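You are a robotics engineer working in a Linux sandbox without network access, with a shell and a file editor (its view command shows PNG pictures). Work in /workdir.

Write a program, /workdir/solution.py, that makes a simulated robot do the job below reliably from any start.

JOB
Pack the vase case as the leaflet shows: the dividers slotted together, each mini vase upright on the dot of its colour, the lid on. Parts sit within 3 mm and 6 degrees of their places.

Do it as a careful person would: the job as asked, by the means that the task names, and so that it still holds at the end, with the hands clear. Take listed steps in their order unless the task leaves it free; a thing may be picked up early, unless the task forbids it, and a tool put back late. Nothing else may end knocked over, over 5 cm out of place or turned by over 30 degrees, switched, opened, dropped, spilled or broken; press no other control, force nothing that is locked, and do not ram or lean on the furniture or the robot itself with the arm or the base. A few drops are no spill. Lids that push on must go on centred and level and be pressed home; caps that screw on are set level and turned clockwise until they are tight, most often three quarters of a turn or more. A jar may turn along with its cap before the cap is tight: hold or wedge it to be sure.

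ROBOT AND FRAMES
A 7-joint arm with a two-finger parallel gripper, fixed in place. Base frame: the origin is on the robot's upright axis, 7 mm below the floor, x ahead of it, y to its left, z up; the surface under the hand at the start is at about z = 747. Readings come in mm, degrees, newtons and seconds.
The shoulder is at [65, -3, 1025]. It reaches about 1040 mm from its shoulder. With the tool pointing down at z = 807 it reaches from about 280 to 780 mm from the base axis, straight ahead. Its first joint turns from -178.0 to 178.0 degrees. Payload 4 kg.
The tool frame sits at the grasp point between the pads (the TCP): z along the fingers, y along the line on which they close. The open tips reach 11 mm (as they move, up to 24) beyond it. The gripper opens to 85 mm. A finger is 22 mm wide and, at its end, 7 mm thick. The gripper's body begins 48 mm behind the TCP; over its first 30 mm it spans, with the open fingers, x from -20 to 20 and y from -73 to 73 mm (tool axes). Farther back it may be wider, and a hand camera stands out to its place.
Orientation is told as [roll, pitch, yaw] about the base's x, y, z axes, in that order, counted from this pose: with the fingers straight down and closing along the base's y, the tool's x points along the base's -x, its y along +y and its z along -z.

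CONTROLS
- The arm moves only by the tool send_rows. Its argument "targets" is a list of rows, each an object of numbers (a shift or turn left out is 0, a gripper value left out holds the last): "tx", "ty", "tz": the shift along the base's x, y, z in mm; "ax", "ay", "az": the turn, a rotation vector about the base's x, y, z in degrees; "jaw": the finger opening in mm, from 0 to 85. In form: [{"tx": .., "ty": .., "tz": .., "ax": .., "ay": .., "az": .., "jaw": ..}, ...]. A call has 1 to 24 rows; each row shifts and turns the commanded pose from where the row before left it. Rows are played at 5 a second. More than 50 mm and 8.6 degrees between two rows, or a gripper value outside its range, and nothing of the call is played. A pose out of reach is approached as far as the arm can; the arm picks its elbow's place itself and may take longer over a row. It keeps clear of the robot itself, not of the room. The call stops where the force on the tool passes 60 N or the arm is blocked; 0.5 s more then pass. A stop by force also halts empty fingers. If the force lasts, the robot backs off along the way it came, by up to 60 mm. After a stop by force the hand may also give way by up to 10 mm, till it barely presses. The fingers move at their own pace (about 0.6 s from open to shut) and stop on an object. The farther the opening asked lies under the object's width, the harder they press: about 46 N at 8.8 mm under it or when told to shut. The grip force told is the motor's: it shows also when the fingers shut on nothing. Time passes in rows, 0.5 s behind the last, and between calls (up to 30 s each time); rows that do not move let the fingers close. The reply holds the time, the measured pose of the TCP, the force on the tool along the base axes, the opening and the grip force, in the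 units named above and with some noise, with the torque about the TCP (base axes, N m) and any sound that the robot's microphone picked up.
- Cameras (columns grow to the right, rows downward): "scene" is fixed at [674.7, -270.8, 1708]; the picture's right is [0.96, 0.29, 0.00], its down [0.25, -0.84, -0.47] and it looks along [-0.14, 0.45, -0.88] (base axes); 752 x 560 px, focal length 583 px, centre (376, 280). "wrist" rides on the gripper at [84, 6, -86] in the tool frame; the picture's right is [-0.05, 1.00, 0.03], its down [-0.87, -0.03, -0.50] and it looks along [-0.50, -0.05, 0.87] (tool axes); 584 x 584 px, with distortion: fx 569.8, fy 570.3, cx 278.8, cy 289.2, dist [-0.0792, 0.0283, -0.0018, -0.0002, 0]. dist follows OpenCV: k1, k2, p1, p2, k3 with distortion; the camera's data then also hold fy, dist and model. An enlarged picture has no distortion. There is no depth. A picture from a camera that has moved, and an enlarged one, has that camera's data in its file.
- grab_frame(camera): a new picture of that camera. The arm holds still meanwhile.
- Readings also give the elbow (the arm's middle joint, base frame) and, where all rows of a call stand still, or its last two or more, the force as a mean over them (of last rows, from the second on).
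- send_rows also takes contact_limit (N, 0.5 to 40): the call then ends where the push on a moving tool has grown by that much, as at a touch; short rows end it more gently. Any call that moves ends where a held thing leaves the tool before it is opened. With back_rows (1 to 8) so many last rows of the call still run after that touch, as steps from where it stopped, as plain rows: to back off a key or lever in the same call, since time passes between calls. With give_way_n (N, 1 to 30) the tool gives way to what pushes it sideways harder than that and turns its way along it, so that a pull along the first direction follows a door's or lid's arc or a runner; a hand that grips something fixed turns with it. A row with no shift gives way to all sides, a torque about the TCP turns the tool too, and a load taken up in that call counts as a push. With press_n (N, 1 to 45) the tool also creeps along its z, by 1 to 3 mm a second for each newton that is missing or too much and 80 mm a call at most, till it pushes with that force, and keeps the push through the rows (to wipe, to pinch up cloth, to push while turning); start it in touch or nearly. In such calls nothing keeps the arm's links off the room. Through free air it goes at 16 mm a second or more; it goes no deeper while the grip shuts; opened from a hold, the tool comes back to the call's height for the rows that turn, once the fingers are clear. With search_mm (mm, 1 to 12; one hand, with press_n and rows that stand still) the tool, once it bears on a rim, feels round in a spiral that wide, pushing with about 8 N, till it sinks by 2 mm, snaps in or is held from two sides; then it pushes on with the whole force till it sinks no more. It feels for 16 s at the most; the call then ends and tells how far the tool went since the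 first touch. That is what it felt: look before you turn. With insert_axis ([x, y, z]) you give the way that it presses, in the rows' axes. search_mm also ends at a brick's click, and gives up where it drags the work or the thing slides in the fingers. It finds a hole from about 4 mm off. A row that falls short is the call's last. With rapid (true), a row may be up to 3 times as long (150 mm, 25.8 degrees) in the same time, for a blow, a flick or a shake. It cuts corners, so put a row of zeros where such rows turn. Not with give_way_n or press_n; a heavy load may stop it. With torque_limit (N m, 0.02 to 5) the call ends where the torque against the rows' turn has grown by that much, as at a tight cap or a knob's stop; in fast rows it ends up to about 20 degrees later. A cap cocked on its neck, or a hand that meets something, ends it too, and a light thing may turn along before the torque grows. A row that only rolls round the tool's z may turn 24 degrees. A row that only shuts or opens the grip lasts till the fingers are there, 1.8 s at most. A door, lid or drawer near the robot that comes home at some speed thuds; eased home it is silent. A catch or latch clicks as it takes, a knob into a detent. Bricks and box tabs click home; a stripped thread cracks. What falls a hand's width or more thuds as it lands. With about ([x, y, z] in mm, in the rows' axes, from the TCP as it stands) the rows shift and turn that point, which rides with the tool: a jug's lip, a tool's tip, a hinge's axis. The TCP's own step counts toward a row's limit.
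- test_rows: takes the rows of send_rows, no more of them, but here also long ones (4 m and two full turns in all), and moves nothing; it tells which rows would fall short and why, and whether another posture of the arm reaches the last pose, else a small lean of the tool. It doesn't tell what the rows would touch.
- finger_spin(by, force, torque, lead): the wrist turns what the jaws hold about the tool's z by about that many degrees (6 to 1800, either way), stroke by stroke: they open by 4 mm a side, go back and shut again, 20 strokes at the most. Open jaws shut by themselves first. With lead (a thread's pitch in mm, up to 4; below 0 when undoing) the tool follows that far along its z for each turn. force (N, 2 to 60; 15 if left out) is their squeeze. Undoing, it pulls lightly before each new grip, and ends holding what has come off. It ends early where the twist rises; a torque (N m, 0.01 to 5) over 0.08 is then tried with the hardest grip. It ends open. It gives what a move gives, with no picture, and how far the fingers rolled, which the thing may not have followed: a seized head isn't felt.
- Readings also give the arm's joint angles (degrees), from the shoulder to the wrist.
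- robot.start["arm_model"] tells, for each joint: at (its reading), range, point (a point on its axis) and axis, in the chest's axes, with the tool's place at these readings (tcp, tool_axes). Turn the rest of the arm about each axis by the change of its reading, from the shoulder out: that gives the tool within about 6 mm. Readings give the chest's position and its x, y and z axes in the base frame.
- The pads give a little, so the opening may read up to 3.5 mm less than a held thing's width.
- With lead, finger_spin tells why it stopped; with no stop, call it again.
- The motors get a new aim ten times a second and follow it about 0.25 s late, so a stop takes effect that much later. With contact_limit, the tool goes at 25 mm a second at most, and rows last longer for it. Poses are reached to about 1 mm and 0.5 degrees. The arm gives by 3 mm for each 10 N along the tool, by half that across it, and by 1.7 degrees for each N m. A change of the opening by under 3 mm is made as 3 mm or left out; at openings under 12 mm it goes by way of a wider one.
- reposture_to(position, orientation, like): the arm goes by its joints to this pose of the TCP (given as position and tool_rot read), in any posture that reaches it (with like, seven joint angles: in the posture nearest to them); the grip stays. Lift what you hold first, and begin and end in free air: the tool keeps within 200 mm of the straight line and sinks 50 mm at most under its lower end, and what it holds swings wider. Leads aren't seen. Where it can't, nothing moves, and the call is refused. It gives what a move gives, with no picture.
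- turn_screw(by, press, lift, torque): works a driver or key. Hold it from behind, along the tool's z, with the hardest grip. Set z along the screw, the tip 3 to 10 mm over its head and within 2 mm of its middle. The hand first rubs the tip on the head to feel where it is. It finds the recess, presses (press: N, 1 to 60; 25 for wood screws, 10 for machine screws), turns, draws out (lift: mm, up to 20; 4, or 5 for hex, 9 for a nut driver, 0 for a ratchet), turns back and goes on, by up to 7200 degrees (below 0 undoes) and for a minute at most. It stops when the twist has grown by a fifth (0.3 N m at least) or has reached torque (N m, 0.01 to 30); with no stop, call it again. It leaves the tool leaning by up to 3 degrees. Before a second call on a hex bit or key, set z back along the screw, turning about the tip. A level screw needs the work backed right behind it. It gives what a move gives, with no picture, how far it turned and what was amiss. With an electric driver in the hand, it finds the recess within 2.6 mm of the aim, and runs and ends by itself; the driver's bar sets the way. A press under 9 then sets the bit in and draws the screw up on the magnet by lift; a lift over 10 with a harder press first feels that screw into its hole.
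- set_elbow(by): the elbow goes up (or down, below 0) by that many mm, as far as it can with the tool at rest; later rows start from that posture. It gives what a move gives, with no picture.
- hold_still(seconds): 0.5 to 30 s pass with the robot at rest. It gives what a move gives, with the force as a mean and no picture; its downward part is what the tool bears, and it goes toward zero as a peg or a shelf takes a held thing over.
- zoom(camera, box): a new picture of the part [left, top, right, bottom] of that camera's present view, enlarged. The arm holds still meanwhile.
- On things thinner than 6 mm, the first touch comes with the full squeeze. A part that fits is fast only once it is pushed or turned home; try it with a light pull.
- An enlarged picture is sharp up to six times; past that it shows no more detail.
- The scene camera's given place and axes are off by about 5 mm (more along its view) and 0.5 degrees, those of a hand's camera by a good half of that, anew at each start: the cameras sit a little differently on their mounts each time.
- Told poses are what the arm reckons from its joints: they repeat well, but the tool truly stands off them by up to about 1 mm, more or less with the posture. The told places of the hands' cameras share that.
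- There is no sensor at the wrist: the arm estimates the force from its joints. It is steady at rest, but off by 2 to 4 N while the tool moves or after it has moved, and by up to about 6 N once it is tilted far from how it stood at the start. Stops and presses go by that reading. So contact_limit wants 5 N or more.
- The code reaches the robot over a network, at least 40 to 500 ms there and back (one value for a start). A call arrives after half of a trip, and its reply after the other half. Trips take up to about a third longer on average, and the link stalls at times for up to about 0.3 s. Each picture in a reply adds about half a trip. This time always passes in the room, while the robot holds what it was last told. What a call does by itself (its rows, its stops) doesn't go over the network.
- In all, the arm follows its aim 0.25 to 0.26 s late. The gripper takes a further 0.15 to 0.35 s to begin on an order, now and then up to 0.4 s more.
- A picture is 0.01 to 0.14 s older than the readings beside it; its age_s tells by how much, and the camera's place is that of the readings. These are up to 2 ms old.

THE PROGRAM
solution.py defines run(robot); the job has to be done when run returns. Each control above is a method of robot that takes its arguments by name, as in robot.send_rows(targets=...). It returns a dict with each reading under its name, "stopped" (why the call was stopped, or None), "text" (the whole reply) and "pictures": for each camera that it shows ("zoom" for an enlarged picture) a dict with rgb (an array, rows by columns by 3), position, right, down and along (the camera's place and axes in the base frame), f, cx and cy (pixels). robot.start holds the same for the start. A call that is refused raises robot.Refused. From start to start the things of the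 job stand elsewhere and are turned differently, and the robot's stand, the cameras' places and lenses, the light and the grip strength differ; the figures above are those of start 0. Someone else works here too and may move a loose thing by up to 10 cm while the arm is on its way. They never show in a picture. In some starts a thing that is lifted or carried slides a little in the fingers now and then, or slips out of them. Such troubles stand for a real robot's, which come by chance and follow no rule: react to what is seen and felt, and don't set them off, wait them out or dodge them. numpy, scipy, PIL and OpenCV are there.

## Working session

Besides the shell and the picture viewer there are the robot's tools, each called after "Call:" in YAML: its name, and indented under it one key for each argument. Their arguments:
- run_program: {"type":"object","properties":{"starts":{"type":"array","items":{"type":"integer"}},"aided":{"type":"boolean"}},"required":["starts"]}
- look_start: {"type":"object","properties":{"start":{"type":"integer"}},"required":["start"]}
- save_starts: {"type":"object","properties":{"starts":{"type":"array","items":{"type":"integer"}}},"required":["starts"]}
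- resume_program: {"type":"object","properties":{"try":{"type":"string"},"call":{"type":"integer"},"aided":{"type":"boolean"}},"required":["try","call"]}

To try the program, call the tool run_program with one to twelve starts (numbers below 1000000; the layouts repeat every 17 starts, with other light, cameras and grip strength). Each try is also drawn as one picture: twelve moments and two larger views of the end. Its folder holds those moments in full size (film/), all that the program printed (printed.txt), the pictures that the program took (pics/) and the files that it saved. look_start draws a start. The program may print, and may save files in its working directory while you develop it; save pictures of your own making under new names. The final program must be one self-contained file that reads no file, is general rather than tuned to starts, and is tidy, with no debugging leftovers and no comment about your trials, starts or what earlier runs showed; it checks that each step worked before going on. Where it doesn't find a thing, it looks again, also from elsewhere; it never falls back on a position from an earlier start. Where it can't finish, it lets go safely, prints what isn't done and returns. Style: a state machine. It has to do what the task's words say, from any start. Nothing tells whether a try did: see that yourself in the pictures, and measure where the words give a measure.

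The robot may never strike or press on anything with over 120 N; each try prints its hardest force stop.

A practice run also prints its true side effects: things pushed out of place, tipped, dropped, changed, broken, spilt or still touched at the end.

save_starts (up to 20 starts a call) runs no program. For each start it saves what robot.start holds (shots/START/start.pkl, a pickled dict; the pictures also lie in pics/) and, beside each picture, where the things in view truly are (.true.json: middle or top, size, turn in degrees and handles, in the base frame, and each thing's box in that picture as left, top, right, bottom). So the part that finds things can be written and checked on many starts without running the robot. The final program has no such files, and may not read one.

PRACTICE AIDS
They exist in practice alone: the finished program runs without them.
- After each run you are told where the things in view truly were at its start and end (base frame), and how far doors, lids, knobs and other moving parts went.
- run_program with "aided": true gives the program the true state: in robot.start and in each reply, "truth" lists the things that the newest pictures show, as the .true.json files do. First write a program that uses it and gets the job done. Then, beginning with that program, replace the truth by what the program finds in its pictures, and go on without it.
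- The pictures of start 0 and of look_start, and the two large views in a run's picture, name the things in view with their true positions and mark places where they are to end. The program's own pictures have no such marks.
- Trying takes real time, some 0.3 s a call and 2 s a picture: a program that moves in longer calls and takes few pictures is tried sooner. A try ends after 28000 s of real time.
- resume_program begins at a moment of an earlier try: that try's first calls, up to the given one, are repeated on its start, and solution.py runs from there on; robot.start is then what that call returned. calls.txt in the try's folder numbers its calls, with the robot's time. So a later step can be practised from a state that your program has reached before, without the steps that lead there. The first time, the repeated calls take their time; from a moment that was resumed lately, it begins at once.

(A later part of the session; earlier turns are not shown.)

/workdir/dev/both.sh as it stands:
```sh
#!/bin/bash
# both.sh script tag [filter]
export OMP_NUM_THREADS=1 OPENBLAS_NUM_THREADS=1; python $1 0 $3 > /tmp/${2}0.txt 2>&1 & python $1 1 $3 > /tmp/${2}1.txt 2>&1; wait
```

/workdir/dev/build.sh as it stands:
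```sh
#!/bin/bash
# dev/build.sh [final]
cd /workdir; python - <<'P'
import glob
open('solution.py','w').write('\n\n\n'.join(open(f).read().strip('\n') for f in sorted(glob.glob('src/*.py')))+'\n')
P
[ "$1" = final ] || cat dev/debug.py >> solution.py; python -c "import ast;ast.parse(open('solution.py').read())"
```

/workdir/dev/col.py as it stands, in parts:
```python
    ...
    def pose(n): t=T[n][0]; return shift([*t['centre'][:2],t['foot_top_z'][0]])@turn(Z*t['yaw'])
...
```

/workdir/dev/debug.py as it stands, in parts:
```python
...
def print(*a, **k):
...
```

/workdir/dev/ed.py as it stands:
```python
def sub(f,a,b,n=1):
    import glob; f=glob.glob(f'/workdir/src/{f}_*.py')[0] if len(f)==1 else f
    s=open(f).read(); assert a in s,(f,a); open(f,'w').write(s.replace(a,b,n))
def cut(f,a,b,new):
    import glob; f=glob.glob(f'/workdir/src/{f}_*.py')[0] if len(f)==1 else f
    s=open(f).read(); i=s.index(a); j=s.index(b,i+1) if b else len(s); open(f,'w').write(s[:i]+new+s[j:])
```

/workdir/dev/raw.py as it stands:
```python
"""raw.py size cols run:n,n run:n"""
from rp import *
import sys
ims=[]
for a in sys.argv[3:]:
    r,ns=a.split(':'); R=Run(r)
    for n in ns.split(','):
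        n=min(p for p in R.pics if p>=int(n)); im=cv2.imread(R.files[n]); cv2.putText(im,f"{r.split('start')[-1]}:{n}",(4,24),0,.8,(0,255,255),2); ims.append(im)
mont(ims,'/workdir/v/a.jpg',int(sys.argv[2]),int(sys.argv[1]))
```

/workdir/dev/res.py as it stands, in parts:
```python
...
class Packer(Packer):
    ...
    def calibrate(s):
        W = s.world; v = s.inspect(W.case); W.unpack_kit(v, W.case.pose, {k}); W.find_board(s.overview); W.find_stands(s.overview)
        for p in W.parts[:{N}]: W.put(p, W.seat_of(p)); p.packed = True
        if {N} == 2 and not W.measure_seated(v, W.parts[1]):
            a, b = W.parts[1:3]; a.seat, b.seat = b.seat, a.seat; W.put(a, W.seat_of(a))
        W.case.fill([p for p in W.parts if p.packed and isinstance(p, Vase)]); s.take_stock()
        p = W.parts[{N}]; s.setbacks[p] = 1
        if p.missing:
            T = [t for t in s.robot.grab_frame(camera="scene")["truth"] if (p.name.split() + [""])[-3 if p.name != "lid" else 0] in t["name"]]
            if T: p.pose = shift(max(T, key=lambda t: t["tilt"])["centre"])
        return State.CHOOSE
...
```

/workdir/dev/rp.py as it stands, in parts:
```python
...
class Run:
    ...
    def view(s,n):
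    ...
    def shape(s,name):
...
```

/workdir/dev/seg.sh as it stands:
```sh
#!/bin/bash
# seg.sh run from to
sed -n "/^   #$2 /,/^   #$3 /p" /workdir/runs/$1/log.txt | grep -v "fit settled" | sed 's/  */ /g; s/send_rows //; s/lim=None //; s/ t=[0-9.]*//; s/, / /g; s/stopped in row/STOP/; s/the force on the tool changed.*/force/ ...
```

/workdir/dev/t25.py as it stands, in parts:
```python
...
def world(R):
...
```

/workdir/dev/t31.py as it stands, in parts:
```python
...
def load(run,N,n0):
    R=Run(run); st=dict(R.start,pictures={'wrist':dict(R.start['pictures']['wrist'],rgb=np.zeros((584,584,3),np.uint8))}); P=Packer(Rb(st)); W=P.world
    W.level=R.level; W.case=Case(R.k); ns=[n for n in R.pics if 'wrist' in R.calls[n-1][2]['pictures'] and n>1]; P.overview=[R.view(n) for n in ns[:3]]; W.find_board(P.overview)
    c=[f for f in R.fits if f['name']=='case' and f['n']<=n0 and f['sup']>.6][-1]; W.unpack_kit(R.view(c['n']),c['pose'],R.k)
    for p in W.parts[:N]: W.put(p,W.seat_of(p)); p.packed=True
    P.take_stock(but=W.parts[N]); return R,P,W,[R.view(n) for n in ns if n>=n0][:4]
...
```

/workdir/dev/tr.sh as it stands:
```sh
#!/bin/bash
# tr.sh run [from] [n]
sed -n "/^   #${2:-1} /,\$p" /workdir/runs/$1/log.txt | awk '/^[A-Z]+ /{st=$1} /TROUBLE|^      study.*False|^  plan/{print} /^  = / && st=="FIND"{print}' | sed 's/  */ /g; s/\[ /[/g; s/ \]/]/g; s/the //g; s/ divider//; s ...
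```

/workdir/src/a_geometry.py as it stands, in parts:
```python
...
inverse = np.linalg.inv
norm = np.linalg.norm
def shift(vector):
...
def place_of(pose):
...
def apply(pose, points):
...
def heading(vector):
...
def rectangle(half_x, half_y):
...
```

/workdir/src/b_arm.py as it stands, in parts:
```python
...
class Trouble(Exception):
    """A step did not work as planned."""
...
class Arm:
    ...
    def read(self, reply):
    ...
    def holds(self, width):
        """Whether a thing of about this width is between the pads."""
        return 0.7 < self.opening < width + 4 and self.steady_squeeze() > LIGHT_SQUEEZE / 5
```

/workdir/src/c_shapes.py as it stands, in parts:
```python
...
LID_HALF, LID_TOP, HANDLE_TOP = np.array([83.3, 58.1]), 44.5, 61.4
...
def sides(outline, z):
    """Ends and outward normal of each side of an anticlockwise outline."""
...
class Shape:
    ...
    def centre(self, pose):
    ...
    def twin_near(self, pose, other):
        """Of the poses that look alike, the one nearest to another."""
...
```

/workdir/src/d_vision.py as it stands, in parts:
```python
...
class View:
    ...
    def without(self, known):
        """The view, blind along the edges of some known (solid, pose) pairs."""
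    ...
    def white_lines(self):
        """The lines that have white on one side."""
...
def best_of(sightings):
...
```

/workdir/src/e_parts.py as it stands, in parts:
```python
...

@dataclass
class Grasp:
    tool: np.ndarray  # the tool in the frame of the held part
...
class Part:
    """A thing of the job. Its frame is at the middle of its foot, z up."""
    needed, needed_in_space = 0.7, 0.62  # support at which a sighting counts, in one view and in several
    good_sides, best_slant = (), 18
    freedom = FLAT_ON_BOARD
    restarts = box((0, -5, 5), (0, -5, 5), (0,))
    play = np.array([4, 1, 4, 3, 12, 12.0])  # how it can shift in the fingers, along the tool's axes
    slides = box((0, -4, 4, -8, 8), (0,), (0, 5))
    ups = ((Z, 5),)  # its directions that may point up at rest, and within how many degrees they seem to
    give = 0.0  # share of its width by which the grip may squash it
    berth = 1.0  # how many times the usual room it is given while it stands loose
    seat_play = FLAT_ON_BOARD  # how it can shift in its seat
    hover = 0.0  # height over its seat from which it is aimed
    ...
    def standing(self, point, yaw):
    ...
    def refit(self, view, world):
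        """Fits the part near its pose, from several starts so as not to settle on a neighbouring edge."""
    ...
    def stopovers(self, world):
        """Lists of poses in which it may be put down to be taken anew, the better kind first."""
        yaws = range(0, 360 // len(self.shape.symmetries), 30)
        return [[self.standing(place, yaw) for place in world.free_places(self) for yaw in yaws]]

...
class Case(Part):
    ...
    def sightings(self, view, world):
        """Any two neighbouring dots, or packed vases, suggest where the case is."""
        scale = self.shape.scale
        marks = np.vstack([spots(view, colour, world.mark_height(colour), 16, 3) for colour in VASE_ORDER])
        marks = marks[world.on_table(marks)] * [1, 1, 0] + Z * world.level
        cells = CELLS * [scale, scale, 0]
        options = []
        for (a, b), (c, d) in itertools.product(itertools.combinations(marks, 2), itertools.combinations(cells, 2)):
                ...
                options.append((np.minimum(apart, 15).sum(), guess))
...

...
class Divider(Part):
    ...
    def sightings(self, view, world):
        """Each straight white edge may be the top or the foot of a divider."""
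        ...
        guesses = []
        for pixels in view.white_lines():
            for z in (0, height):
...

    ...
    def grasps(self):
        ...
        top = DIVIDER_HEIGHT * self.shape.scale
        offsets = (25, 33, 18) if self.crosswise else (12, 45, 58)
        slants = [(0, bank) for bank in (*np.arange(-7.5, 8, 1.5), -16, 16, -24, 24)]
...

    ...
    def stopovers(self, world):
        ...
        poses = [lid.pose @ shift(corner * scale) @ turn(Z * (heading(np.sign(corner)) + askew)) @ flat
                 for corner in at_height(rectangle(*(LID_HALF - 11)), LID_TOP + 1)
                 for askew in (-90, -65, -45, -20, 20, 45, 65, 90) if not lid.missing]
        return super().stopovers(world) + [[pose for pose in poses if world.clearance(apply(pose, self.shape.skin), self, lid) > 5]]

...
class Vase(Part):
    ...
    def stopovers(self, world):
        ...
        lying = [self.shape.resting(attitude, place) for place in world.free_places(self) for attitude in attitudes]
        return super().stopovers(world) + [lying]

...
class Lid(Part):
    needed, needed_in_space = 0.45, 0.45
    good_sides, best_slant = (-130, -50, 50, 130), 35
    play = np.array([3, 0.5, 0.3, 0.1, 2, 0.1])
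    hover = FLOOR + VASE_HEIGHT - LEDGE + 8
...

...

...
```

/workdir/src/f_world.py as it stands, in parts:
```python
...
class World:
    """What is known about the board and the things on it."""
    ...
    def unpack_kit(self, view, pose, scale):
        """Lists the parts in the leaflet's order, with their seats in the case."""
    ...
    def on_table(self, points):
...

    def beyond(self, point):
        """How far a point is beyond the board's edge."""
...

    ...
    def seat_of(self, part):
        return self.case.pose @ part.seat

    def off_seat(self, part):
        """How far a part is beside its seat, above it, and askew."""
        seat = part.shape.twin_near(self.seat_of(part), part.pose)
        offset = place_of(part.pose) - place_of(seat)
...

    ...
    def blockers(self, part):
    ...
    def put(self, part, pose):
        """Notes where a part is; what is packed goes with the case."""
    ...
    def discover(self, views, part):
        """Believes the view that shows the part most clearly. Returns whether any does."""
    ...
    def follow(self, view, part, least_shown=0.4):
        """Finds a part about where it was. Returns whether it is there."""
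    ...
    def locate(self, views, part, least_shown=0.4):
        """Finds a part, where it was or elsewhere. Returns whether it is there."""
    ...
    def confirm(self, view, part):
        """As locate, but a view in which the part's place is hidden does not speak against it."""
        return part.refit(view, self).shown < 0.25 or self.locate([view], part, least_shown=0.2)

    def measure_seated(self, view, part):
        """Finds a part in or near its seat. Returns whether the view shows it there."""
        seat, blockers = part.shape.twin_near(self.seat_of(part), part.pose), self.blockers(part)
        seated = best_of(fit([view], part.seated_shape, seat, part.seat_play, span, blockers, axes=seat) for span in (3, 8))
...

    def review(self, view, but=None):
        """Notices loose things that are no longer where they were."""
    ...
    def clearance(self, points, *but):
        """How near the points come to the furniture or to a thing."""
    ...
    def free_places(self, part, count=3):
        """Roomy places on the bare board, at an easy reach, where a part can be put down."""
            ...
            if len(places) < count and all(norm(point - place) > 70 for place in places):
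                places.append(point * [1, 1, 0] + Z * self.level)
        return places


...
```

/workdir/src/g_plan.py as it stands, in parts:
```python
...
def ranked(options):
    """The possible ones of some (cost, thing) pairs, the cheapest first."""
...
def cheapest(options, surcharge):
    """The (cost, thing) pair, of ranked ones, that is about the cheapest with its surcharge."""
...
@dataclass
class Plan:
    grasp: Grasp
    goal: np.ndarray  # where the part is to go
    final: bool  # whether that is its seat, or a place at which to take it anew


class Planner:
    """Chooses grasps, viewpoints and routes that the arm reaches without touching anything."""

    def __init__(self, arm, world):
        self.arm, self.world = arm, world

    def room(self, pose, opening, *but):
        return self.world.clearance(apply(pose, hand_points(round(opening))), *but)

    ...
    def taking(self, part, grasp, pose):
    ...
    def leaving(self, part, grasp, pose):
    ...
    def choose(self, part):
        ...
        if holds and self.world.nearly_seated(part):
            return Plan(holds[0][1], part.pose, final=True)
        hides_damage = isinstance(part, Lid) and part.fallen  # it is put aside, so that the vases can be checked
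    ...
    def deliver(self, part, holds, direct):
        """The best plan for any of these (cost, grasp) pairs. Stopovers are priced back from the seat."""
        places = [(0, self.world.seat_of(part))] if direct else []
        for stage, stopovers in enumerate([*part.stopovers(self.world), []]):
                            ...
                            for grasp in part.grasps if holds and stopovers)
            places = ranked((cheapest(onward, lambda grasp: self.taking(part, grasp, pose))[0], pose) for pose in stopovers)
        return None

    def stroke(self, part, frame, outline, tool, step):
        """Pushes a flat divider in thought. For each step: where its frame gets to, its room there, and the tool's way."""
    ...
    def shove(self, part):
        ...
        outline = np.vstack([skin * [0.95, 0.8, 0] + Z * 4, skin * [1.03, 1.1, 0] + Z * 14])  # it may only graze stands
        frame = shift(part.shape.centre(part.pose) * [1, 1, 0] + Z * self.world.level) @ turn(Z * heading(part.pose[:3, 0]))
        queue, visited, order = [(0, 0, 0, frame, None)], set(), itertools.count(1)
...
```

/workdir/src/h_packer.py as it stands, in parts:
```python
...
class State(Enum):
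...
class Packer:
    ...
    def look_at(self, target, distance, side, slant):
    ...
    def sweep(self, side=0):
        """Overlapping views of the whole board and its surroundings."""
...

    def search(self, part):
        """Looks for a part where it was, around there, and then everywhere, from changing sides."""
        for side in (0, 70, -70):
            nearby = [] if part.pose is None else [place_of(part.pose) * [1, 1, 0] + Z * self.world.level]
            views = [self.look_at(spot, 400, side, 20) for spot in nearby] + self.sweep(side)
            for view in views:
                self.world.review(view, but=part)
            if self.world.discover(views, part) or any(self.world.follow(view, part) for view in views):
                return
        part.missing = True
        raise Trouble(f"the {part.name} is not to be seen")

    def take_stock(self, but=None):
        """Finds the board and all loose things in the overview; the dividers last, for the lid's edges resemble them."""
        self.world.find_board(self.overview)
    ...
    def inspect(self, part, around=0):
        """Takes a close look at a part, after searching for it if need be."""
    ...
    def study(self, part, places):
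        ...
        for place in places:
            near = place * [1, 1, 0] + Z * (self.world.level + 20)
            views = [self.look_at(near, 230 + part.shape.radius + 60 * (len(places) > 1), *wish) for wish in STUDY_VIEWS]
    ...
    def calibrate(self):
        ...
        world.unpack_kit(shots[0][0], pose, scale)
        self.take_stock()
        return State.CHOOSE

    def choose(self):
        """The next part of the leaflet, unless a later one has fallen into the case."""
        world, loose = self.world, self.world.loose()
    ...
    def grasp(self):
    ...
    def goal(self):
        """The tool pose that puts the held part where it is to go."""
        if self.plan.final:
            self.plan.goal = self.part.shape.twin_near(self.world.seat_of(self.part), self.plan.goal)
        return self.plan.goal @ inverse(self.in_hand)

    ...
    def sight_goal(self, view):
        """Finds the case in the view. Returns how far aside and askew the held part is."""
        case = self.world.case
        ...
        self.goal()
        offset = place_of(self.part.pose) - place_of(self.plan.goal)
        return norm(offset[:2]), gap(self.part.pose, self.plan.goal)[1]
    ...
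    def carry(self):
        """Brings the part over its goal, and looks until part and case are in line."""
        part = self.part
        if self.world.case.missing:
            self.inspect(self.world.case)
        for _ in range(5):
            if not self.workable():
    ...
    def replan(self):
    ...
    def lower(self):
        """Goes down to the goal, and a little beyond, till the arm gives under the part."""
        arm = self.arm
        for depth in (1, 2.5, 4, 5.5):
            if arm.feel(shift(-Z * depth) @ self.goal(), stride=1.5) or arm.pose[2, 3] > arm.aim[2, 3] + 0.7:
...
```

View /workdir/v/a.jpg

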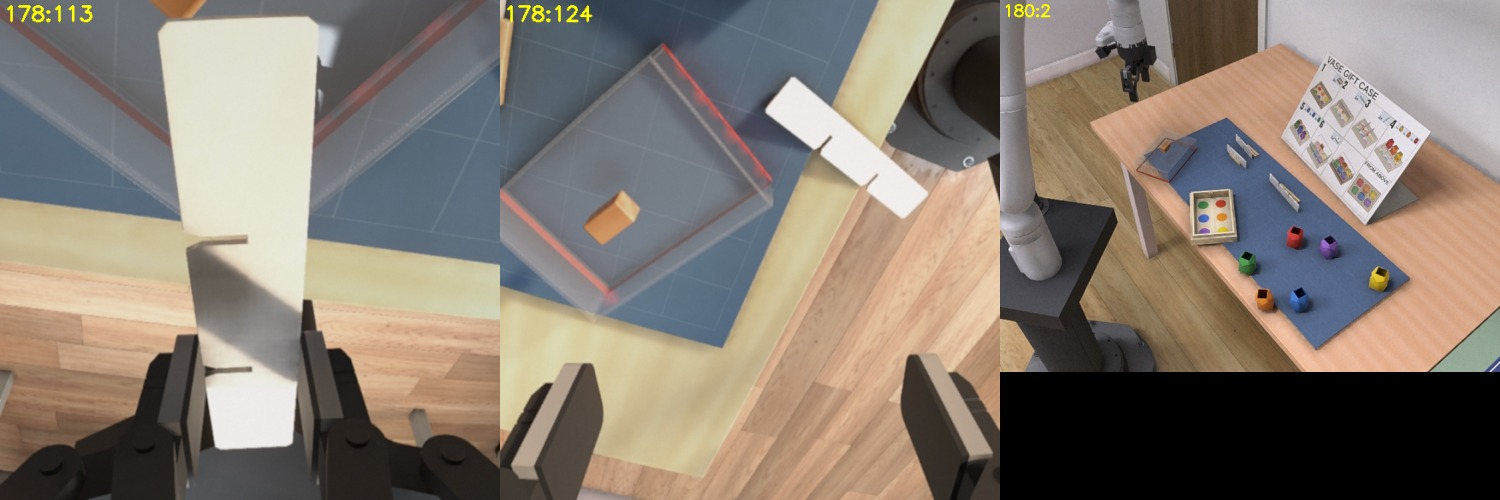

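```bash
cd /workdir/dev && python - <<'E'
from ed import *
sub('h','''        """Goes down to the goal, and a little beyond, till the arm gives under the part."""
        arm = self.arm
        for depth in (1, 2.5, 4, 5.5):''','''        """Goes down to the goal; into a seat a little farther, till the arm gives under the part."""
        arm = self.arm
        for depth in (1, 2.5, 4, 5.5) if self.plan.final else (0,):''')
sub('e','rectangle(*(LID_HALF - 11))','rectangle(*(LID_HALF - self.half / 4))')
sub('g','''            places = ranked((cheapest(onward, lambda grasp: self.taking(part, grasp, pose))[0], pose) for pose in stopovers)
''','''            places = ranked((cheapest(onward, lambda grasp: self.taking(part, grasp, pose))[0]
                             + 2 * max(self.world.beyond(place_of(pose)) + 40, 0), pose) for pose in stopovers)
''')
E
cat > t46.py <<'E'
"""lid in all recorded overviews"""
from t31 import *
done=set()
for d in sorted(glob.glob('/workdir/runs/0[1-9]*_start*'))[::-1]:
    s=int(d.split('start')[-1])
    if s in done or not re.search(sys.argv[2] if len(sys.argv)>2 else '',d): continue
    try: R=Run(os.path.basename(d)); assert R.start['t']==0
    except Exception: continue
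    ns=[n for n in R.pics if 'wrist' in R.calls[n-1][2]['pictures']][:3]; T=[t for n in ns for t in R.calls[n-1][2].get('truth') or [] if 'lid' in t['name']]
    c=[f for f in R.fits if f['name']=='case' and f['sup']>.6 and f['who'] in('calibrate','follow')]
    if not T or not c: continue
    done.add(s)
    if len(done)%2!=int(sys.argv[1]): continue
    W,V=world(R); W.unpack_kit(R.view(c[0]['n']),shift(Z*(R.level-c[0]['pose'][2,3]))@c[0]['pose'],R.k); lid=W.parts[-1]; S=[]; f=lid.refit
    lid.refit=lambda *a:(S.append(f(*a)),S[-1])[1]
    err=lambda p:max(norm((lid.shape.centre(p)-T[0]['centre'])[:2]),abs((heading(p[:,0])-T[0]['yaw']+90)%180-90))
    r=W.locate(V,lid); fm=lambda L:'%.2f'%max([s.support for s in L if s.shown>.45],default=0)
    print(os.path.basename(d),('ok' if err(lid.pose)<7 else 'WRONG') if r else 'MISS',fm([s for s in S if err(s.pose)<7]),fm([s for s in S if err(s.pose)>15]),flush=True)
E
./both.sh t46.py l; cat /tmp/l[01].txt | wc -l; sort -k3 /tmp/l[01].txt | head -14 | tr '\n' ';'; echo; sort -k4 /tmp/l[01].txt | tail -5 | tr '\n' ';'
```

```text
64
045_start180 MISS 0.39 0.25;013_start12 ok 0.45 0.00;038_start153 ok 0.46 0.22;020_start113 ok 0.48 0.26;021_start104 ok 0.48 0.27;035_start141 ok 0.49 0.00;013_start14 ok 0.51 0.00;039_start161 ok 0.52 0.00;045_start178 ok 0.52 0.18;022_start133 ok 0.52 0.21;038_start158 ok 0.53 0.30;045_start183 ok 0.54 0.00;040_start175 ok 0.55 0.00;027_start140 ok 0.55 0.25;
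039_start166 ok 0.70 0.28;038_start156 ok 0.62 0.29;038_start158 ok 0.53 0.30;044_start173 ok 0.73 0.33;039_start164 ok 0.55 0.35;
```

```bash
cd /workdir && for s in 171 182; do echo "== $s"; dev/tr.sh 045_start$s 30 60 | cut -c1-62 | uniq | head -30; done
```

```text
== 171
 plan [-12 0 38] pitch 0 w 2 bank -4 True [607 268 755]
 #42 carry: DROP long 11/14
 #52 check: long does not sit right
 = long [607 267 754] ERR [0 -0 -0] yaw 0 lean 0/0
 plan [-12 0 38] pitch 0 w 2 bank 0 True [607 267 754]
 = first [536 509 748] ERR [0 0 -0] yaw 0 lean 0/0
 plan [-25 0 38] pitch 0 w 2 bank 0 True [608 242 754]
 #116 carry: DROP first 16/19
 #126 check: first does not sit right
 = first [604 243 770] ERR [1 0 -0] yaw -0 lean 14/14
 plan [18 -0 38] pitch 0 w 2 bank 0 True [608 242 754]
 = second [493 484 748] ERR [0 -0 -0] yaw -0 lean 0/0
 plan [25 -0 38] pitch 0 w 2 bank 0 True [608 292 754]
 #190 carry: DROP second 10/17
 #200 check: second does not sit right
 = second [571 367 749] ERR [1 0 -0] yaw -0 lean 20/21
 #221 push: second cannot be pushed to an edge
 = second [571 367 749] ERR [1 0 -0] yaw -0 lean 20/21
 #233 push: second cannot be pushed to an edge
 = second [571 367 749] ERR [0 0 -0] yaw -0 lean 20/21
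 #244 push: second cannot be pushed to an edge
 = second [571 367 749] ERR [0 0 -0] yaw -0 lean 20/21
 #263 push: second cannot be pushed to an edge
 = second [571 367 749] ERR [0 0 -0] yaw -0 lean 19/21
 #275 push: second cannot be pushed to an edge
 = second [571 367 749] ERR [1 0 -0] yaw -0 lean 20/21
 #286 push: second cannot be pushed to an edge
 = second [571 367 749] ERR [0 0 -1] yaw -0 lean 20/21
 #305 push: second cannot be pushed to an edge
 = second [571 367 748] ERR [0 0 -1] yaw -0 lean 19/21
== 182
 plan [12 -0 38] pitch 0 w 2 bank 0 True [489 386 752]
 #41 carry: DROP long 3/20
 = long [615 432 746] ERR [0 -0 -0] yaw -0 lean 0/0
 plan [-12 0 38] pitch 0 w 2 bank 0 True [489 386 752]
 = first [494 562 746] ERR [0 -0 -0] yaw -0 lean 0/0
 plan [25 -0 38] pitch 0 w 2 bank 0 True [505 405 752]
 #97 carry: DROP first 7/30
 = first [499 529 750] ERR [0 -1 -0] yaw -0 lean 74/78
 #110 push: first cannot be pushed to an edge
 = first [499 529 751] ERR [0 -1 -0] yaw -0 lean 75/78
 #130 push: first cannot be pushed to an edge
 = first [499 529 751] ERR [0 -1 -0] yaw -0 lean 75/78
 #142 push: first cannot be pushed to an edge
 = first [499 529 751] ERR [0 -1 -0] yaw -0 lean 75/78
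 #153 push: first cannot be pushed to an edge
 = first [499 529 751] ERR [0 -1 -0] yaw -0 lean 75/78
 #173 push: first cannot be pushed to an edge
 = first [499 529 751] ERR [0 -1 -0] yaw -0 lean 74/78
 #185 push: first cannot be pushed to an edge
 = first [499 529 751] ERR [0 -1 0] yaw -0 lean 74/78
 #196 push: first cannot be pushed to an edge
 = first [499 529 751] ERR [0 -1 0] yaw -0 lean 74/78
 #216 push: first cannot be pushed to an edge
 = first [499 529 750] ERR [0 -1 -0] yaw -0 lean 75/78
 #228 push: first cannot be pushed to an edge
 = first [499 529 751] ERR [0 -1 0] yaw -0 lean 75/78
 #239 push: first cannot be pushed to an edge
 = first [499 529 751] ERR [0 -1 0] yaw -0 lean 74/78
 #259 push: first cannot be pushed to an edge
 = first [499 529 750] ERR [0 -1 -0] yaw -0 lean 73/78
```

```bash
cd /workdir/dev && python raw.py 400 4 045_start171:215,219 045_start182:105,109; python t44.py 045:171/219
```

```text
220 True [-76.98  15.41  14.73] [405.31 159.1 ] False []
0 []Traceback (most recent call last):
  File "/workdir/dev/t44.py", line 8, in <module>
    E=[g for g in me.grasps if g.width>5 and g.at(me.pose)[2,2]<-.8]; print(max(pl.room(g.at(me.pose),g.opened,me) for g in E),sum(P.arm.reaches(g.at(me.pose)) for g in E),len(E),[len(s) for s in me.stopovers(W)]); break
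                                                                            ~~~^^^^^^^^^^^^^^^^^^^^^^^^^^^^^^^^^^^^^^^^^^^^^^^
ValueError: max() iterable argument is empty
```

View /workdir/v/a.jpg

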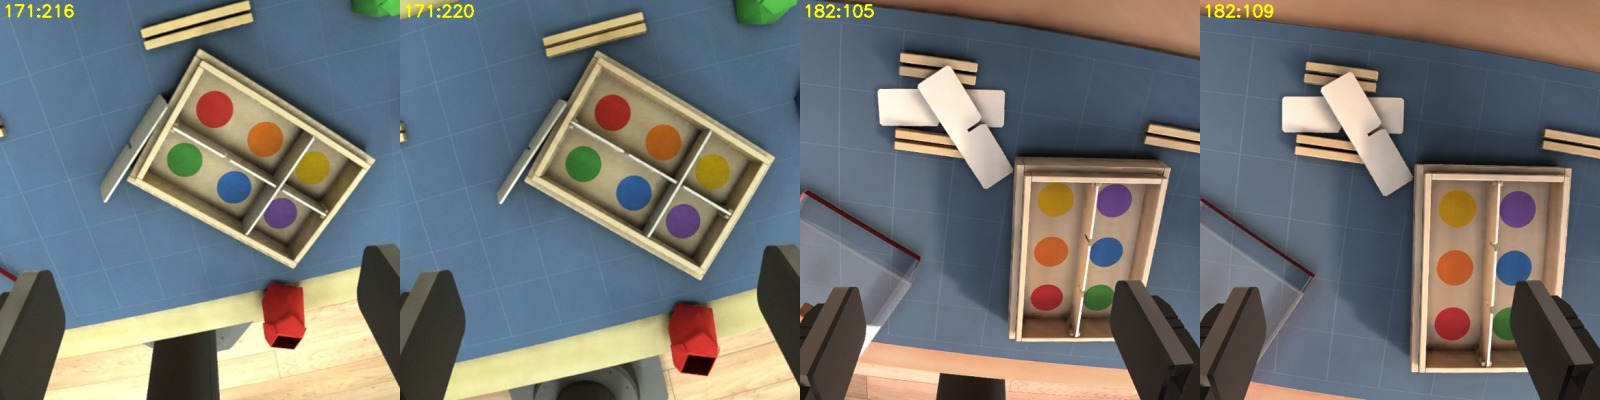

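```bash
cd /workdir/dev && python - <<'E'
from ed import *
sub('e','offsets = (25, 33, 18) if self.crosswise else (12, 45, 58)','offsets = (25, 33, 18, 43) if self.crosswise else (12, 45, 58, 68)')
cut('h','    def search(self, part):','        part.missing = True\n        raise Trouble(f"the {part.name} is not to be seen")','''    def search(self, part):
        """Looks for a part where it was, everywhere, and where something resembles it, from changing sides."""
        world = self.world
        leads = [] if part.pose is None else [part.pose]
        for side in (0, 70, -70):
            views = [self.look_at(world.below(place_of(lead)), 380, side, part.best_slant) for lead in leads]
            views += self.sweep(side)
            for view in views:
                world.review(view, but=part)
            if world.discover(views, part) or any(world.follow(view, part) for view in views):
                return
            faint = [sighting for view in views for sighting in part.sightings(view, world) if sighting.shown > 0.6]
            leads += [best_of(faint).pose] if faint else []
''')
sub('h','''        self.take_stock()
        return State.CHOOSE''','''        self.take_stock()
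        for part in world.parts[::-1]:
            if part.missing:
                self.search(part)
        return State.CHOOSE''')
sub('h','near = place * [1, 1, 0] + Z * (self.world.level + 20)','near = self.world.below(place) + Z * 20')
sub('f','''    def beyond(self, point):''','''    def below(self, points):
        """The points, set down on the board."""
        return points * [1, 1, 0] + Z * self.level

    def beyond(self, point):''')
sub('f','places.append(point * [1, 1, 0] + Z * self.level)','places.append(self.below(point))')
sub('e','marks = marks[world.on_table(marks)] * [1, 1, 0] + Z * world.level','marks = world.below(marks[world.on_table(marks)])')
sub('g','shift(part.shape.centre(part.pose) * [1, 1, 0] + Z * self.world.level)','shift(self.world.below(part.shape.centre(part.pose)))')
E
python res.py 045_start170 0 1
```

```text
(no output)
```

Call:
resume_program:
  try: "045_start170"
  call: 131
  aided: true

```text
start 170: the program crashed; ended at 388 s after 2 calls; force stops 0; side effects: none; picture: runs/046_start170/film.png
truly, at the start (base frame, mm): vase case middle [475.0, 169.0, 772.0], turned -155.0 degrees; long divider middle [606.0, 319.0, 770.0], turned 131.0 degrees; short divider middle [444.0, 452.0, 770.0], turned 117.0 degrees; short divider middle [495.0, 483.0, 770.0], turned 146.0 degrees; red mini vase middle [715.0, 19.0, 783.0], turned -30.0 degrees; orange mini vase middle [775.0, 183.0, 783.0], turned -117.0 degrees; yellow mini vase middle [601.0, -50.0, 783.0], turned 179.0 degrees; green mini vase middle [612.0, 54.0, 783.0], turned -64.0 degrees; blue mini vase middle [822.0, 112.0, 783.0], turned 175.0 degrees; purple mini vase middle [604.0, 125.0, 783.0], turned -69.0 degrees; clear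 case lid middle [287.0, 450.0, 787.0], turned 124.0 degrees; blue project board middle [545.0, 268.0, 756.0], turned -51.0 degrees
truly, at the end (base frame, mm): vase case middle [475.0, 169.0, 772.0], turned -155.0 degrees; long divider middle [384.0, 236.0, 757.0], turned -149.0 degrees; short divider middle [444.0, 452.0, 770.0], turned 117.0 degrees; short divider middle [495.0, 483.0, 770.0], turned 146.0 degrees; red mini vase middle [715.0, 19.0, 783.0], turned -30.0 degrees; orange mini vase middle [775.0, 183.0, 783.0], turned -117.0 degrees; yellow mini vase middle [601.0, -50.0, 783.0], turned 179.0 degrees; green mini vase middle [612.0, 54.0, 783.0], turned -64.0 degrees; blue mini vase middle [822.0, 112.0, 783.0], turned 175.0 degrees; purple mini vase middle [604.0, 125.0, 783.0], turned -69.0 degrees; clear case lid middle [287.0, 450.0, 787.0], turned 124.0 degrees; blue project board middle [545.0, 268.0, 756.0], turned -51.0 degrees
Traceback (most recent call last):
  File "solution.py", line 2165, in run
    spy = Spy(robot); P = Packer(spy); t0 = time.process_time(); globals()["PACKER"] = P
                          ~~~~~~^^^^^
  File "solution.py", line 2219, in __init__
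    s.arm.jaw = s.arm.opening; s.arm.move(s.arm.drawn_in(shift(Z * 60) @ s.arm.aim)); s.arm.set_jaw(0); s.arm.set_jaw(0); s.arm.set_jaw(85)
                               ~~~~~~~~~~^^^^^^^^^^^^^^^^^^^^^^^^^^^^^^^^^^^^^^^^^^^
  File "solution.py", line 312, in move
    reason = self.play(poses[1:])
  File "solution.py", line 289, in play
    reply = self.robot.send_rows(targets=rows, **options)
  File "solution.py", line 2131, in call
    try: r = getattr(s.robot, name)(**k)
             ~~~~~~~~~~~~~~~~~~~~~~^^^^^
Refused: 85.3 is not a number from 0 to 85
```

```bash
cd /workdir/dev && sed -i 's/s.arm.jaw = s.arm.opening;/s.arm.jaw = min(s.arm.opening, 85);/' res.py && python res.py 045_start170 0 1
```

```text
(no output)
```

Call:
resume_program:
  try: "045_start170"
  call: 131
  aided: true

```text
start 170: the program ran to its end; ended at 2463 s after 796 calls; force stops 0; side effects: case long is still touched; case hangs over the edge; picture: runs/047_start170/film.png
truly, at the start (base frame, mm): vase case middle [475.0, 169.0, 772.0], turned -155.0 degrees; long divider middle [606.0, 319.0, 770.0], turned 131.0 degrees; short divider middle [444.0, 452.0, 770.0], turned 117.0 degrees; short divider middle [495.0, 483.0, 770.0], turned 146.0 degrees; red mini vase middle [715.0, 19.0, 783.0], turned -30.0 degrees; orange mini vase middle [775.0, 183.0, 783.0], turned -117.0 degrees; yellow mini vase middle [601.0, -50.0, 783.0], turned 179.0 degrees; green mini vase middle [612.0, 54.0, 783.0], turned -64.0 degrees; blue mini vase middle [822.0, 112.0, 783.0], turned 175.0 degrees; purple mini vase middle [604.0, 125.0, 783.0], turned -69.0 degrees; clear case lid middle [287.0, 450.0, 787.0], turned 124.0 degrees; blue project board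 middle [545.0, 268.0, 756.0], turned -51.0 degrees
truly, at the end (base frame, mm): vase case middle [432.0, 142.0, 771.0], turned -114.0 degrees; long divider middle [31.0, 171.0, 103.0], turned 47.0 degrees; short divider middle [444.0, 452.0, 770.0], turned 117.0 degrees; short divider middle [495.0, 483.0, 770.0], turned 146.0 degrees; red mini vase middle [715.0, 19.0, 783.0], turned -30.0 degrees; orange mini vase middle [775.0, 183.0, 783.0], turned -117.0 degrees; yellow mini vase middle [601.0, -50.0, 783.0], turned 179.0 degrees; green mini vase middle [612.0, 54.0, 783.0], turned -64.0 degrees; blue mini vase middle [822.0, 112.0, 783.0], turned 175.0 degrees; purple mini vase middle [604.0, 125.0, 783.0], turned -69.0 degrees; clear case lid middle [347.0, 402.0, 787.0], turned 124.0 degrees; blue project board middle [545.0, 268.0, 756.0], turned -51.0 degrees
Not done: long divider, first short divider, second short divider, yellow vase, orange vase, red vase, purple vase, blue vase, green vase, lid
```

```bash
cd /workdir && dev/tr.sh 047_start170 1 14 | cut -c1-70; n=$(grep -m1 "thud" runs/047_start170/log.txt | sed 's/ *#\([0-9]*\) .*/\1/'); echo thud $n; dev/seg.sh 047_start170 $((n-10)) $((n+1)) 110 | grep -v "fit " | head -24; grep "lid sup" runs/047_start170/log.txt | head -5;  grep "lid sup" runs/045_start170/log.txt | head -8
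```

```text
 = long [377 248 756] ERR [0 0 -0] yaw -0 lean 90/90
 plan [-52 18 14] pitch 90 w 29 bank 0 False [282 386 800]
 study long False 0
 study long False 0
 study long False 0
 study long False 0
 = long [492 124 755] ERR [455 -44 665] yaw -28 lean 0/75
 #127 grasp: long is no longer where it was
 plan [12 -0 38] pitch 0 w 2 bank 16 True [475 168 761]
 study long False 0
 = long [492 124 755] ERR [456 -44 665] yaw -28 lean 0/75
 #162 grasp: long is no longer where it was
 plan [12 -0 38] pitch 0 w 2 bank 16 True [475 168 761]
 study long False 0
thud 70
 #60 n=20 p=[432.2 284.5 798.8] r=[-0.1 -0.1 -149.2] F=[1.2 -1.5 -0.4] w=28.9 2.7N 
 plan [-52.46 18.29 14.49] pitch 90 w 29.0 bank 0.0 False [282.62 386.26 800.88]
CARRY long divider cpu 41
 #61 n=14 p=[247.5 344.6 853.7] r=[0.2 0.1 -145.8] F=[1.0 0.0 1.6] w=28.9 2.5N 
 #62 n=1 p=[247.6 344.7 853.8] r=[0.2 0.1 -145.9] F=[1.1 0.1 1.6] w=28.9 2.5N 
 #63 n=1 p=[247.6 344.7 853.8] r=[0.2 0.1 -145.9] F=[1.0 0.0 1.7] w=28.9 2.3N 
 #64 n=1 p=[247.6 344.6 853.8] r=[0.2 0.1 -145.9] F=[1.1 0.0 1.8] w=28.9 2.6N 
 #65 pic 13
 load long est [0. 0. 0.] [0. 0. 0.] sup 0.43 true [-0.05 1.29 -0.45] 90 /89.8 KEPT
 = long divider [283.19 386.09 835.49] ERR [-0.68 1.09 -0.46] yaw 0.1 lean 89.8/90
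 = case [475.11 169.08 755.42] ERR [ 0.1 0.08 -0.14] yaw -0.3 lean 0.0/0
SEAT long divider cpu 41
 #66 n=2 p=[247.7 344.5 850.2] r=[0.2 0.1 -145.8] F=[-0.3 -0.1 -0.4] w=28.9 2.4N 
 #67 n=21 lim=6.0 p=[247.5 344.7 818.4] r=[0.2 0.1 -145.8] F=[-0.3 -1.1 2.3] w=28.9 2.5N 
 seated [ 0.08 -0.73 0.21] [-0.22 -0.23 0.09]
RELEASE long divider cpu 41
 #68 n=1 p=[247.8 344.8 817.4] r=[0.2 0.1 -145.8] F=[-0.3 -0.3 2.1] w=28.9 2.4N 
 #69 n=1 p=[247.7 344.7 817.3] r=[0.2 0.1 -145.3] F=[-1.3 -0.6 1.7] w=35.1 0.0N 
 #70 n=7 p=[247.8 344.7 868.2] r=[0.1 0.2 -145.3] F=[0.7 -1.8 -0.8] w=35.6 0.1N thud
CHECK long divider cpu 41
 = long divider [282.81 386.14 800.15] ERR [ -1.05 1.15 -35.8 ] yaw 0.2 lean 89.8/90
 = case [475.11 169.08 755.42] ERR [ 0.1 0.08 -0.14] yaw -0.3 lean 0.0/0
CHOOSE long divider cpu 41
FIND long divider cpu 41
      spot lid sup 0.69 shown 1.00 d [-0.  0. -0.] [-0.  0.  0.]
      spot lid sup 0.17 shown 0.51 d [0.  0.1 0. ] [ 0.  -0.   0.4]
      spot lid sup 0.22 shown 0.76 d [ 0.1 -0.  -0. ] [-0. -0.  0.]
      spot lid sup 0.22 shown 0.57 d [-0.1  0.2 -0. ] [ 0.   0.  -1.3]
      follow lid sup 0.09 shown 0.89 d [-5.3 12.4  0. ] [0.  0.  4.7]
      spot lid sup 0.67 shown 1.00 d [-0. -0.  0.] [-0.  0.  0.]
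      spot lid sup 0.20 shown 0.57 d [-0.  0. -0.] [ 0.   0.  -0.9]
      follow lid sup 0.69 shown 1.00 d [-0.2  0.   0.1] [-0. -0. -0.]
      follow lid sup 0.69 shown 1.00 d [-0.  0. -0.] [ 0.  -0.   0.1]
      review lid sup 0.05 shown 0.79 d [-6.8 -6.6 -0. ] [ 0.   0.  -0.7]
      spot lid sup 0.91 shown 0.85 d [0. 0. 0.] [-0.  0. -0.]
      follow lid sup 0.83 shown 1.00 d [-0.2  0.7  0.1] [ 0.   0.  -0.1]
      follow lid sup 0.80 shown 1.00 d [-0.4  0.5 -0. ] [ 0.  0. -0.]
```

```bash
cd /workdir/dev && python - <<'E'
from ed import *
cut('g','@dataclass\nclass Plan:','class Planner:','''class Plan:
    """How a part is taken and where it is to go: into the case, or onto the lid or the board to be taken anew."""

    def __init__(self, grasp, goal, bearer):
        self.grasp, self.bearer = grasp, bearer
        self.final = isinstance(bearer, Case)
        self.place = inverse(bearer.pose) @ goal if bearer else goal

    @property
    def goal(self):
        return self.bearer.pose @ self.place if self.bearer else self.place


''')
sub('g','return Plan(holds[0][1], part.pose, final=True)','return Plan(holds[0][1], self.world.seat_of(part), self.world.case)')
cut('g','        places = [(0, self.world.seat_of(part))]','    def stroke(','''        bearer, places = self.world.case, [(0, self.world.seat_of(part))] if direct else []
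        for earlier, stopovers in [*part.stopovers(self.world), (None, [])]:
            goals = [(cost, pose @ twin) for cost, pose in places for twin in part.shape.symmetries]
            _, pair = cheapest(ranked((a + b, (grasp, goal)) for a, grasp in holds for b, goal in goals),
                               lambda pair: self.leaving(part, *pair))
            if pair:
                return Plan(*pair, bearer)
            bearer, places = earlier, self.priced(part, stopovers, goals) if holds and stopovers else []
        return None

    def priced(self, part, stopovers, goals):
        """The stopovers, ranked by the cost of going on to one of the goals, and by their nearness to the edge."""
        def onward(grasp):
            return cheapest(goals, lambda goal: self.leaving(part, grasp, goal))[0] if goals else 0

        def price(pose):
            risk = 2 * max(self.world.beyond(place_of(pose)) + 40, 0)
            return risk + cheapest(grasps, lambda grasp: self.taking(part, grasp, pose))[0]

        grasps = ranked((grasp.cost + onward(grasp), grasp) for grasp in part.grasps)
        return ranked((price(pose), pose) for pose in stopovers)

''')
sub('e','''        """Lists of poses in which it may be put down to be taken anew, the better kind first."""''','''        """Where it may be put down to be taken anew: pairs of a bearer and poses on it, the better kind first."""''')
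sub('e','return [[self.standing(place, yaw) for place in world.free_places(self) for yaw in yaws]]','return [(None, [self.standing(place, yaw) for place in world.free_places(self) for yaw in yaws])]')
sub('e','''        return super().stopovers(world) + [[pose for pose in poses if world.clearance(apply(pose, self.shape.skin), self, lid) > 5]]''','''        free = [pose for pose in poses if world.clearance(apply(pose, self.shape.skin), self, lid) > 5]
        return super().stopovers(world) + [(lid, free)]''')
sub('e','+ [lying]','+ [(None, lying)]')
sub('e','for pixels in view.white_lines():','for pixels in view.without(world.blockers(self)).white_lines():')
sub('f','''        return self.case.pose @ part.seat
''','''        """The part's pose in the case, the way round that is nearest to its own."""
        return part.shape.twin_near(self.case.pose @ part.seat, part.pose)
''')
sub('f','seat = part.shape.twin_near(self.seat_of(part), part.pose)','seat = self.seat_of(part)')
sub('f','seat, blockers = part.shape.twin_near(self.seat_of(part), part.pose), self.blockers(part)','seat, blockers = self.seat_of(part), self.blockers(part)')
sub('h','''        if self.plan.final:
            self.plan.goal = self.part.shape.twin_near(self.world.seat_of(self.part), self.plan.goal)
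''','')
cut('h','        """Finds the case in the view.','        offset = place_of(self.part.pose)','''        """Finds what the held part is to rest on. Returns how far aside and askew the part is."""
        bearer = self.plan.bearer
        if bearer and not self.world.confirm(view, bearer):
            bearer.missing = True
            raise Trouble(f"the {bearer.name} is no longer where it was")
''')
sub('h','''        part = self.part
        if self.world.case.missing:
            self.inspect(self.world.case)
''','''        part, bearer = self.part, self.plan.bearer
        if bearer and bearer.missing:
            self.inspect(bearer)
            self.replan()
''')
sub('b','self.opening < width + 4','self.opening < 1.06 * width + 1.5')
sub('/workdir/dev/res.py','W.put(p, W.seat_of(p))','W.put(p, W.case.pose @ p.seat)'); sub('/workdir/dev/res.py','W.put(a, W.seat_of(a))','W.put(a, W.case.pose @ a.seat)'); sub('/workdir/dev/t31.py','W.seat_of(p)','W.case.pose@p.seat')
E
cat > t47.py <<'E'
from t31 import *
for d in sorted(glob.glob('/workdir/runs/0[2-9]*_start*')):
    log=open(d+'/log.txt').read() if os.path.exists(d+'/log.txt') else ''
    ms=list(re.finditer(r'pitch 90 w (2[789]|30)\.\d bank 0.0 False.*\nCARRY (.*) cpu(?:.*\n)*?   #(\d+) pic',log))
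    if not ms: continue
    try: R=Run(os.path.basename(d))
    except Exception: continue
    for m in ms:
        n=int(m[3]); v=R.view(n); f=[f for f in R.fits if f['who']=='load' and f['n']==n]
        if not f: continue
        v.hand+=[(s,f[0]['pose']) for s in R.shape(m[2]).opaque]; W=World(R.level); lid=Lid(R.k,None); g=[f for f in R.fits if f['name']=='lid' and f['n']<n and f['sup']>.45 and f['shown']>.45][-1]['pose']; W.put(lid,g)
        s=lid.refit(v,W); t=[t for t in v.truth if 'lid' in t['name']]
        print(d[-12:],n,'moved %.0f'%norm((lid.shape.centre(g)-t[0]['centre'])[:2]) if t else '?','%.2f %.2f'%(s.support,s.shown),W.confirm(v,lid),'%.0f'%norm((lid.shape.centre(lid.pose)-t[0]['centre'])[:2]) if t else '')
E
python t47.py
```

```text
021_start104 75 moved 1 0.97 0.21 True 1
021_start104 186 moved 1 0.97 0.15 True 1
021_start107 75 moved 1 0.94 0.19 True 1
021_start109 177 moved 1 0.99 0.23 True 1
021_start114 85 moved 1 0.97 0.30 True 0
s/021_start8 76 moved 1 0.82 0.07 True 1
s/021_start8 251 moved 1 0.99 0.34 True 0
022_start131 182 moved 0 1.00 0.10 True 0
035_start141 185 moved 1 0.45 0.13 True 1
035_start142 145 moved 1 0.97 0.15 True 1
035_start145 198 moved 1 0.78 0.06 True 1
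035_start145 315 moved 1 0.91 0.10 True 1
040_start170 164 moved 0 0.78 0.18 True 0
040_start175 254 moved 1 0.93 0.17 True 1
040_start175 392 moved 1 1.00 0.20 True 1
040_start176 255 moved 0 0.93 0.16 True 0
040_start177 396 moved 1 0.97 0.18 True 1
045_start170 171 moved 77 0.33 0.11 True 77
045_start178 113 moved 1 1.00 0.18 True 1
045_start179 149 moved 0 0.87 0.29 True 1
045_start181 209 moved 2 0.97 0.08 True 2
045_start183 264 moved 0 0.77 0.19 True 0
```

```bash
cd /workdir/dev && python - <<'E'
from ed import *
sub('f','return part.refit(view, self).shown < 0.25 or self.locate([view], part, least_shown=0.2)','return part.refit(view, self).shown < part.glimpse or self.locate([view], part, 0.8 * part.glimpse)')
sub('e','''    good_sides, best_slant = (), 18
''','''    glimpse = 0.25  # share of its outline that tells whether it is still in its place
    good_sides, best_slant = (), 18
''')
sub('e','''    needed, needed_in_space = 0.45, 0.45
''','''    needed, needed_in_space = 0.45, 0.45
    glimpse = 0.05
''')
E
python t47.py | cut -d' ' -f4- | tr '\n' ';'
```

```text
1 0.97 0.21 True 1;1 0.97 0.15 True 1;1 0.94 0.19 True 2;1 0.99 0.23 True 1;1 0.97 0.30 True 0;1 0.82 0.07 True 5;1 0.99 0.34 True 0;0 1.00 0.10 True 1;1 0.45 0.13 True 1;1 0.97 0.15 True 1;1 0.78 0.06 True 4;1 0.91 0.10 True 1;0 0.78 0.18 True 0;1 0.93 0.17 True 1;1 1.00 0.20 True 1;0 0.93 0.16 True 0;1 0.97 0.18 True 2;77 0.33 0.11 False 77;1 1.00 0.18 True 0;0 0.87 0.29 True 1;2 0.97 0.08 True 2;0 0.77 0.19 True 2;
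```

```bash
cd /workdir && sed -i 's/    glimpse = 0.05/    glimpse = 0.09/' src/e_parts.py && dev/build.sh && cat dev/x5.py >> solution.py
```

```text
(no output)
```

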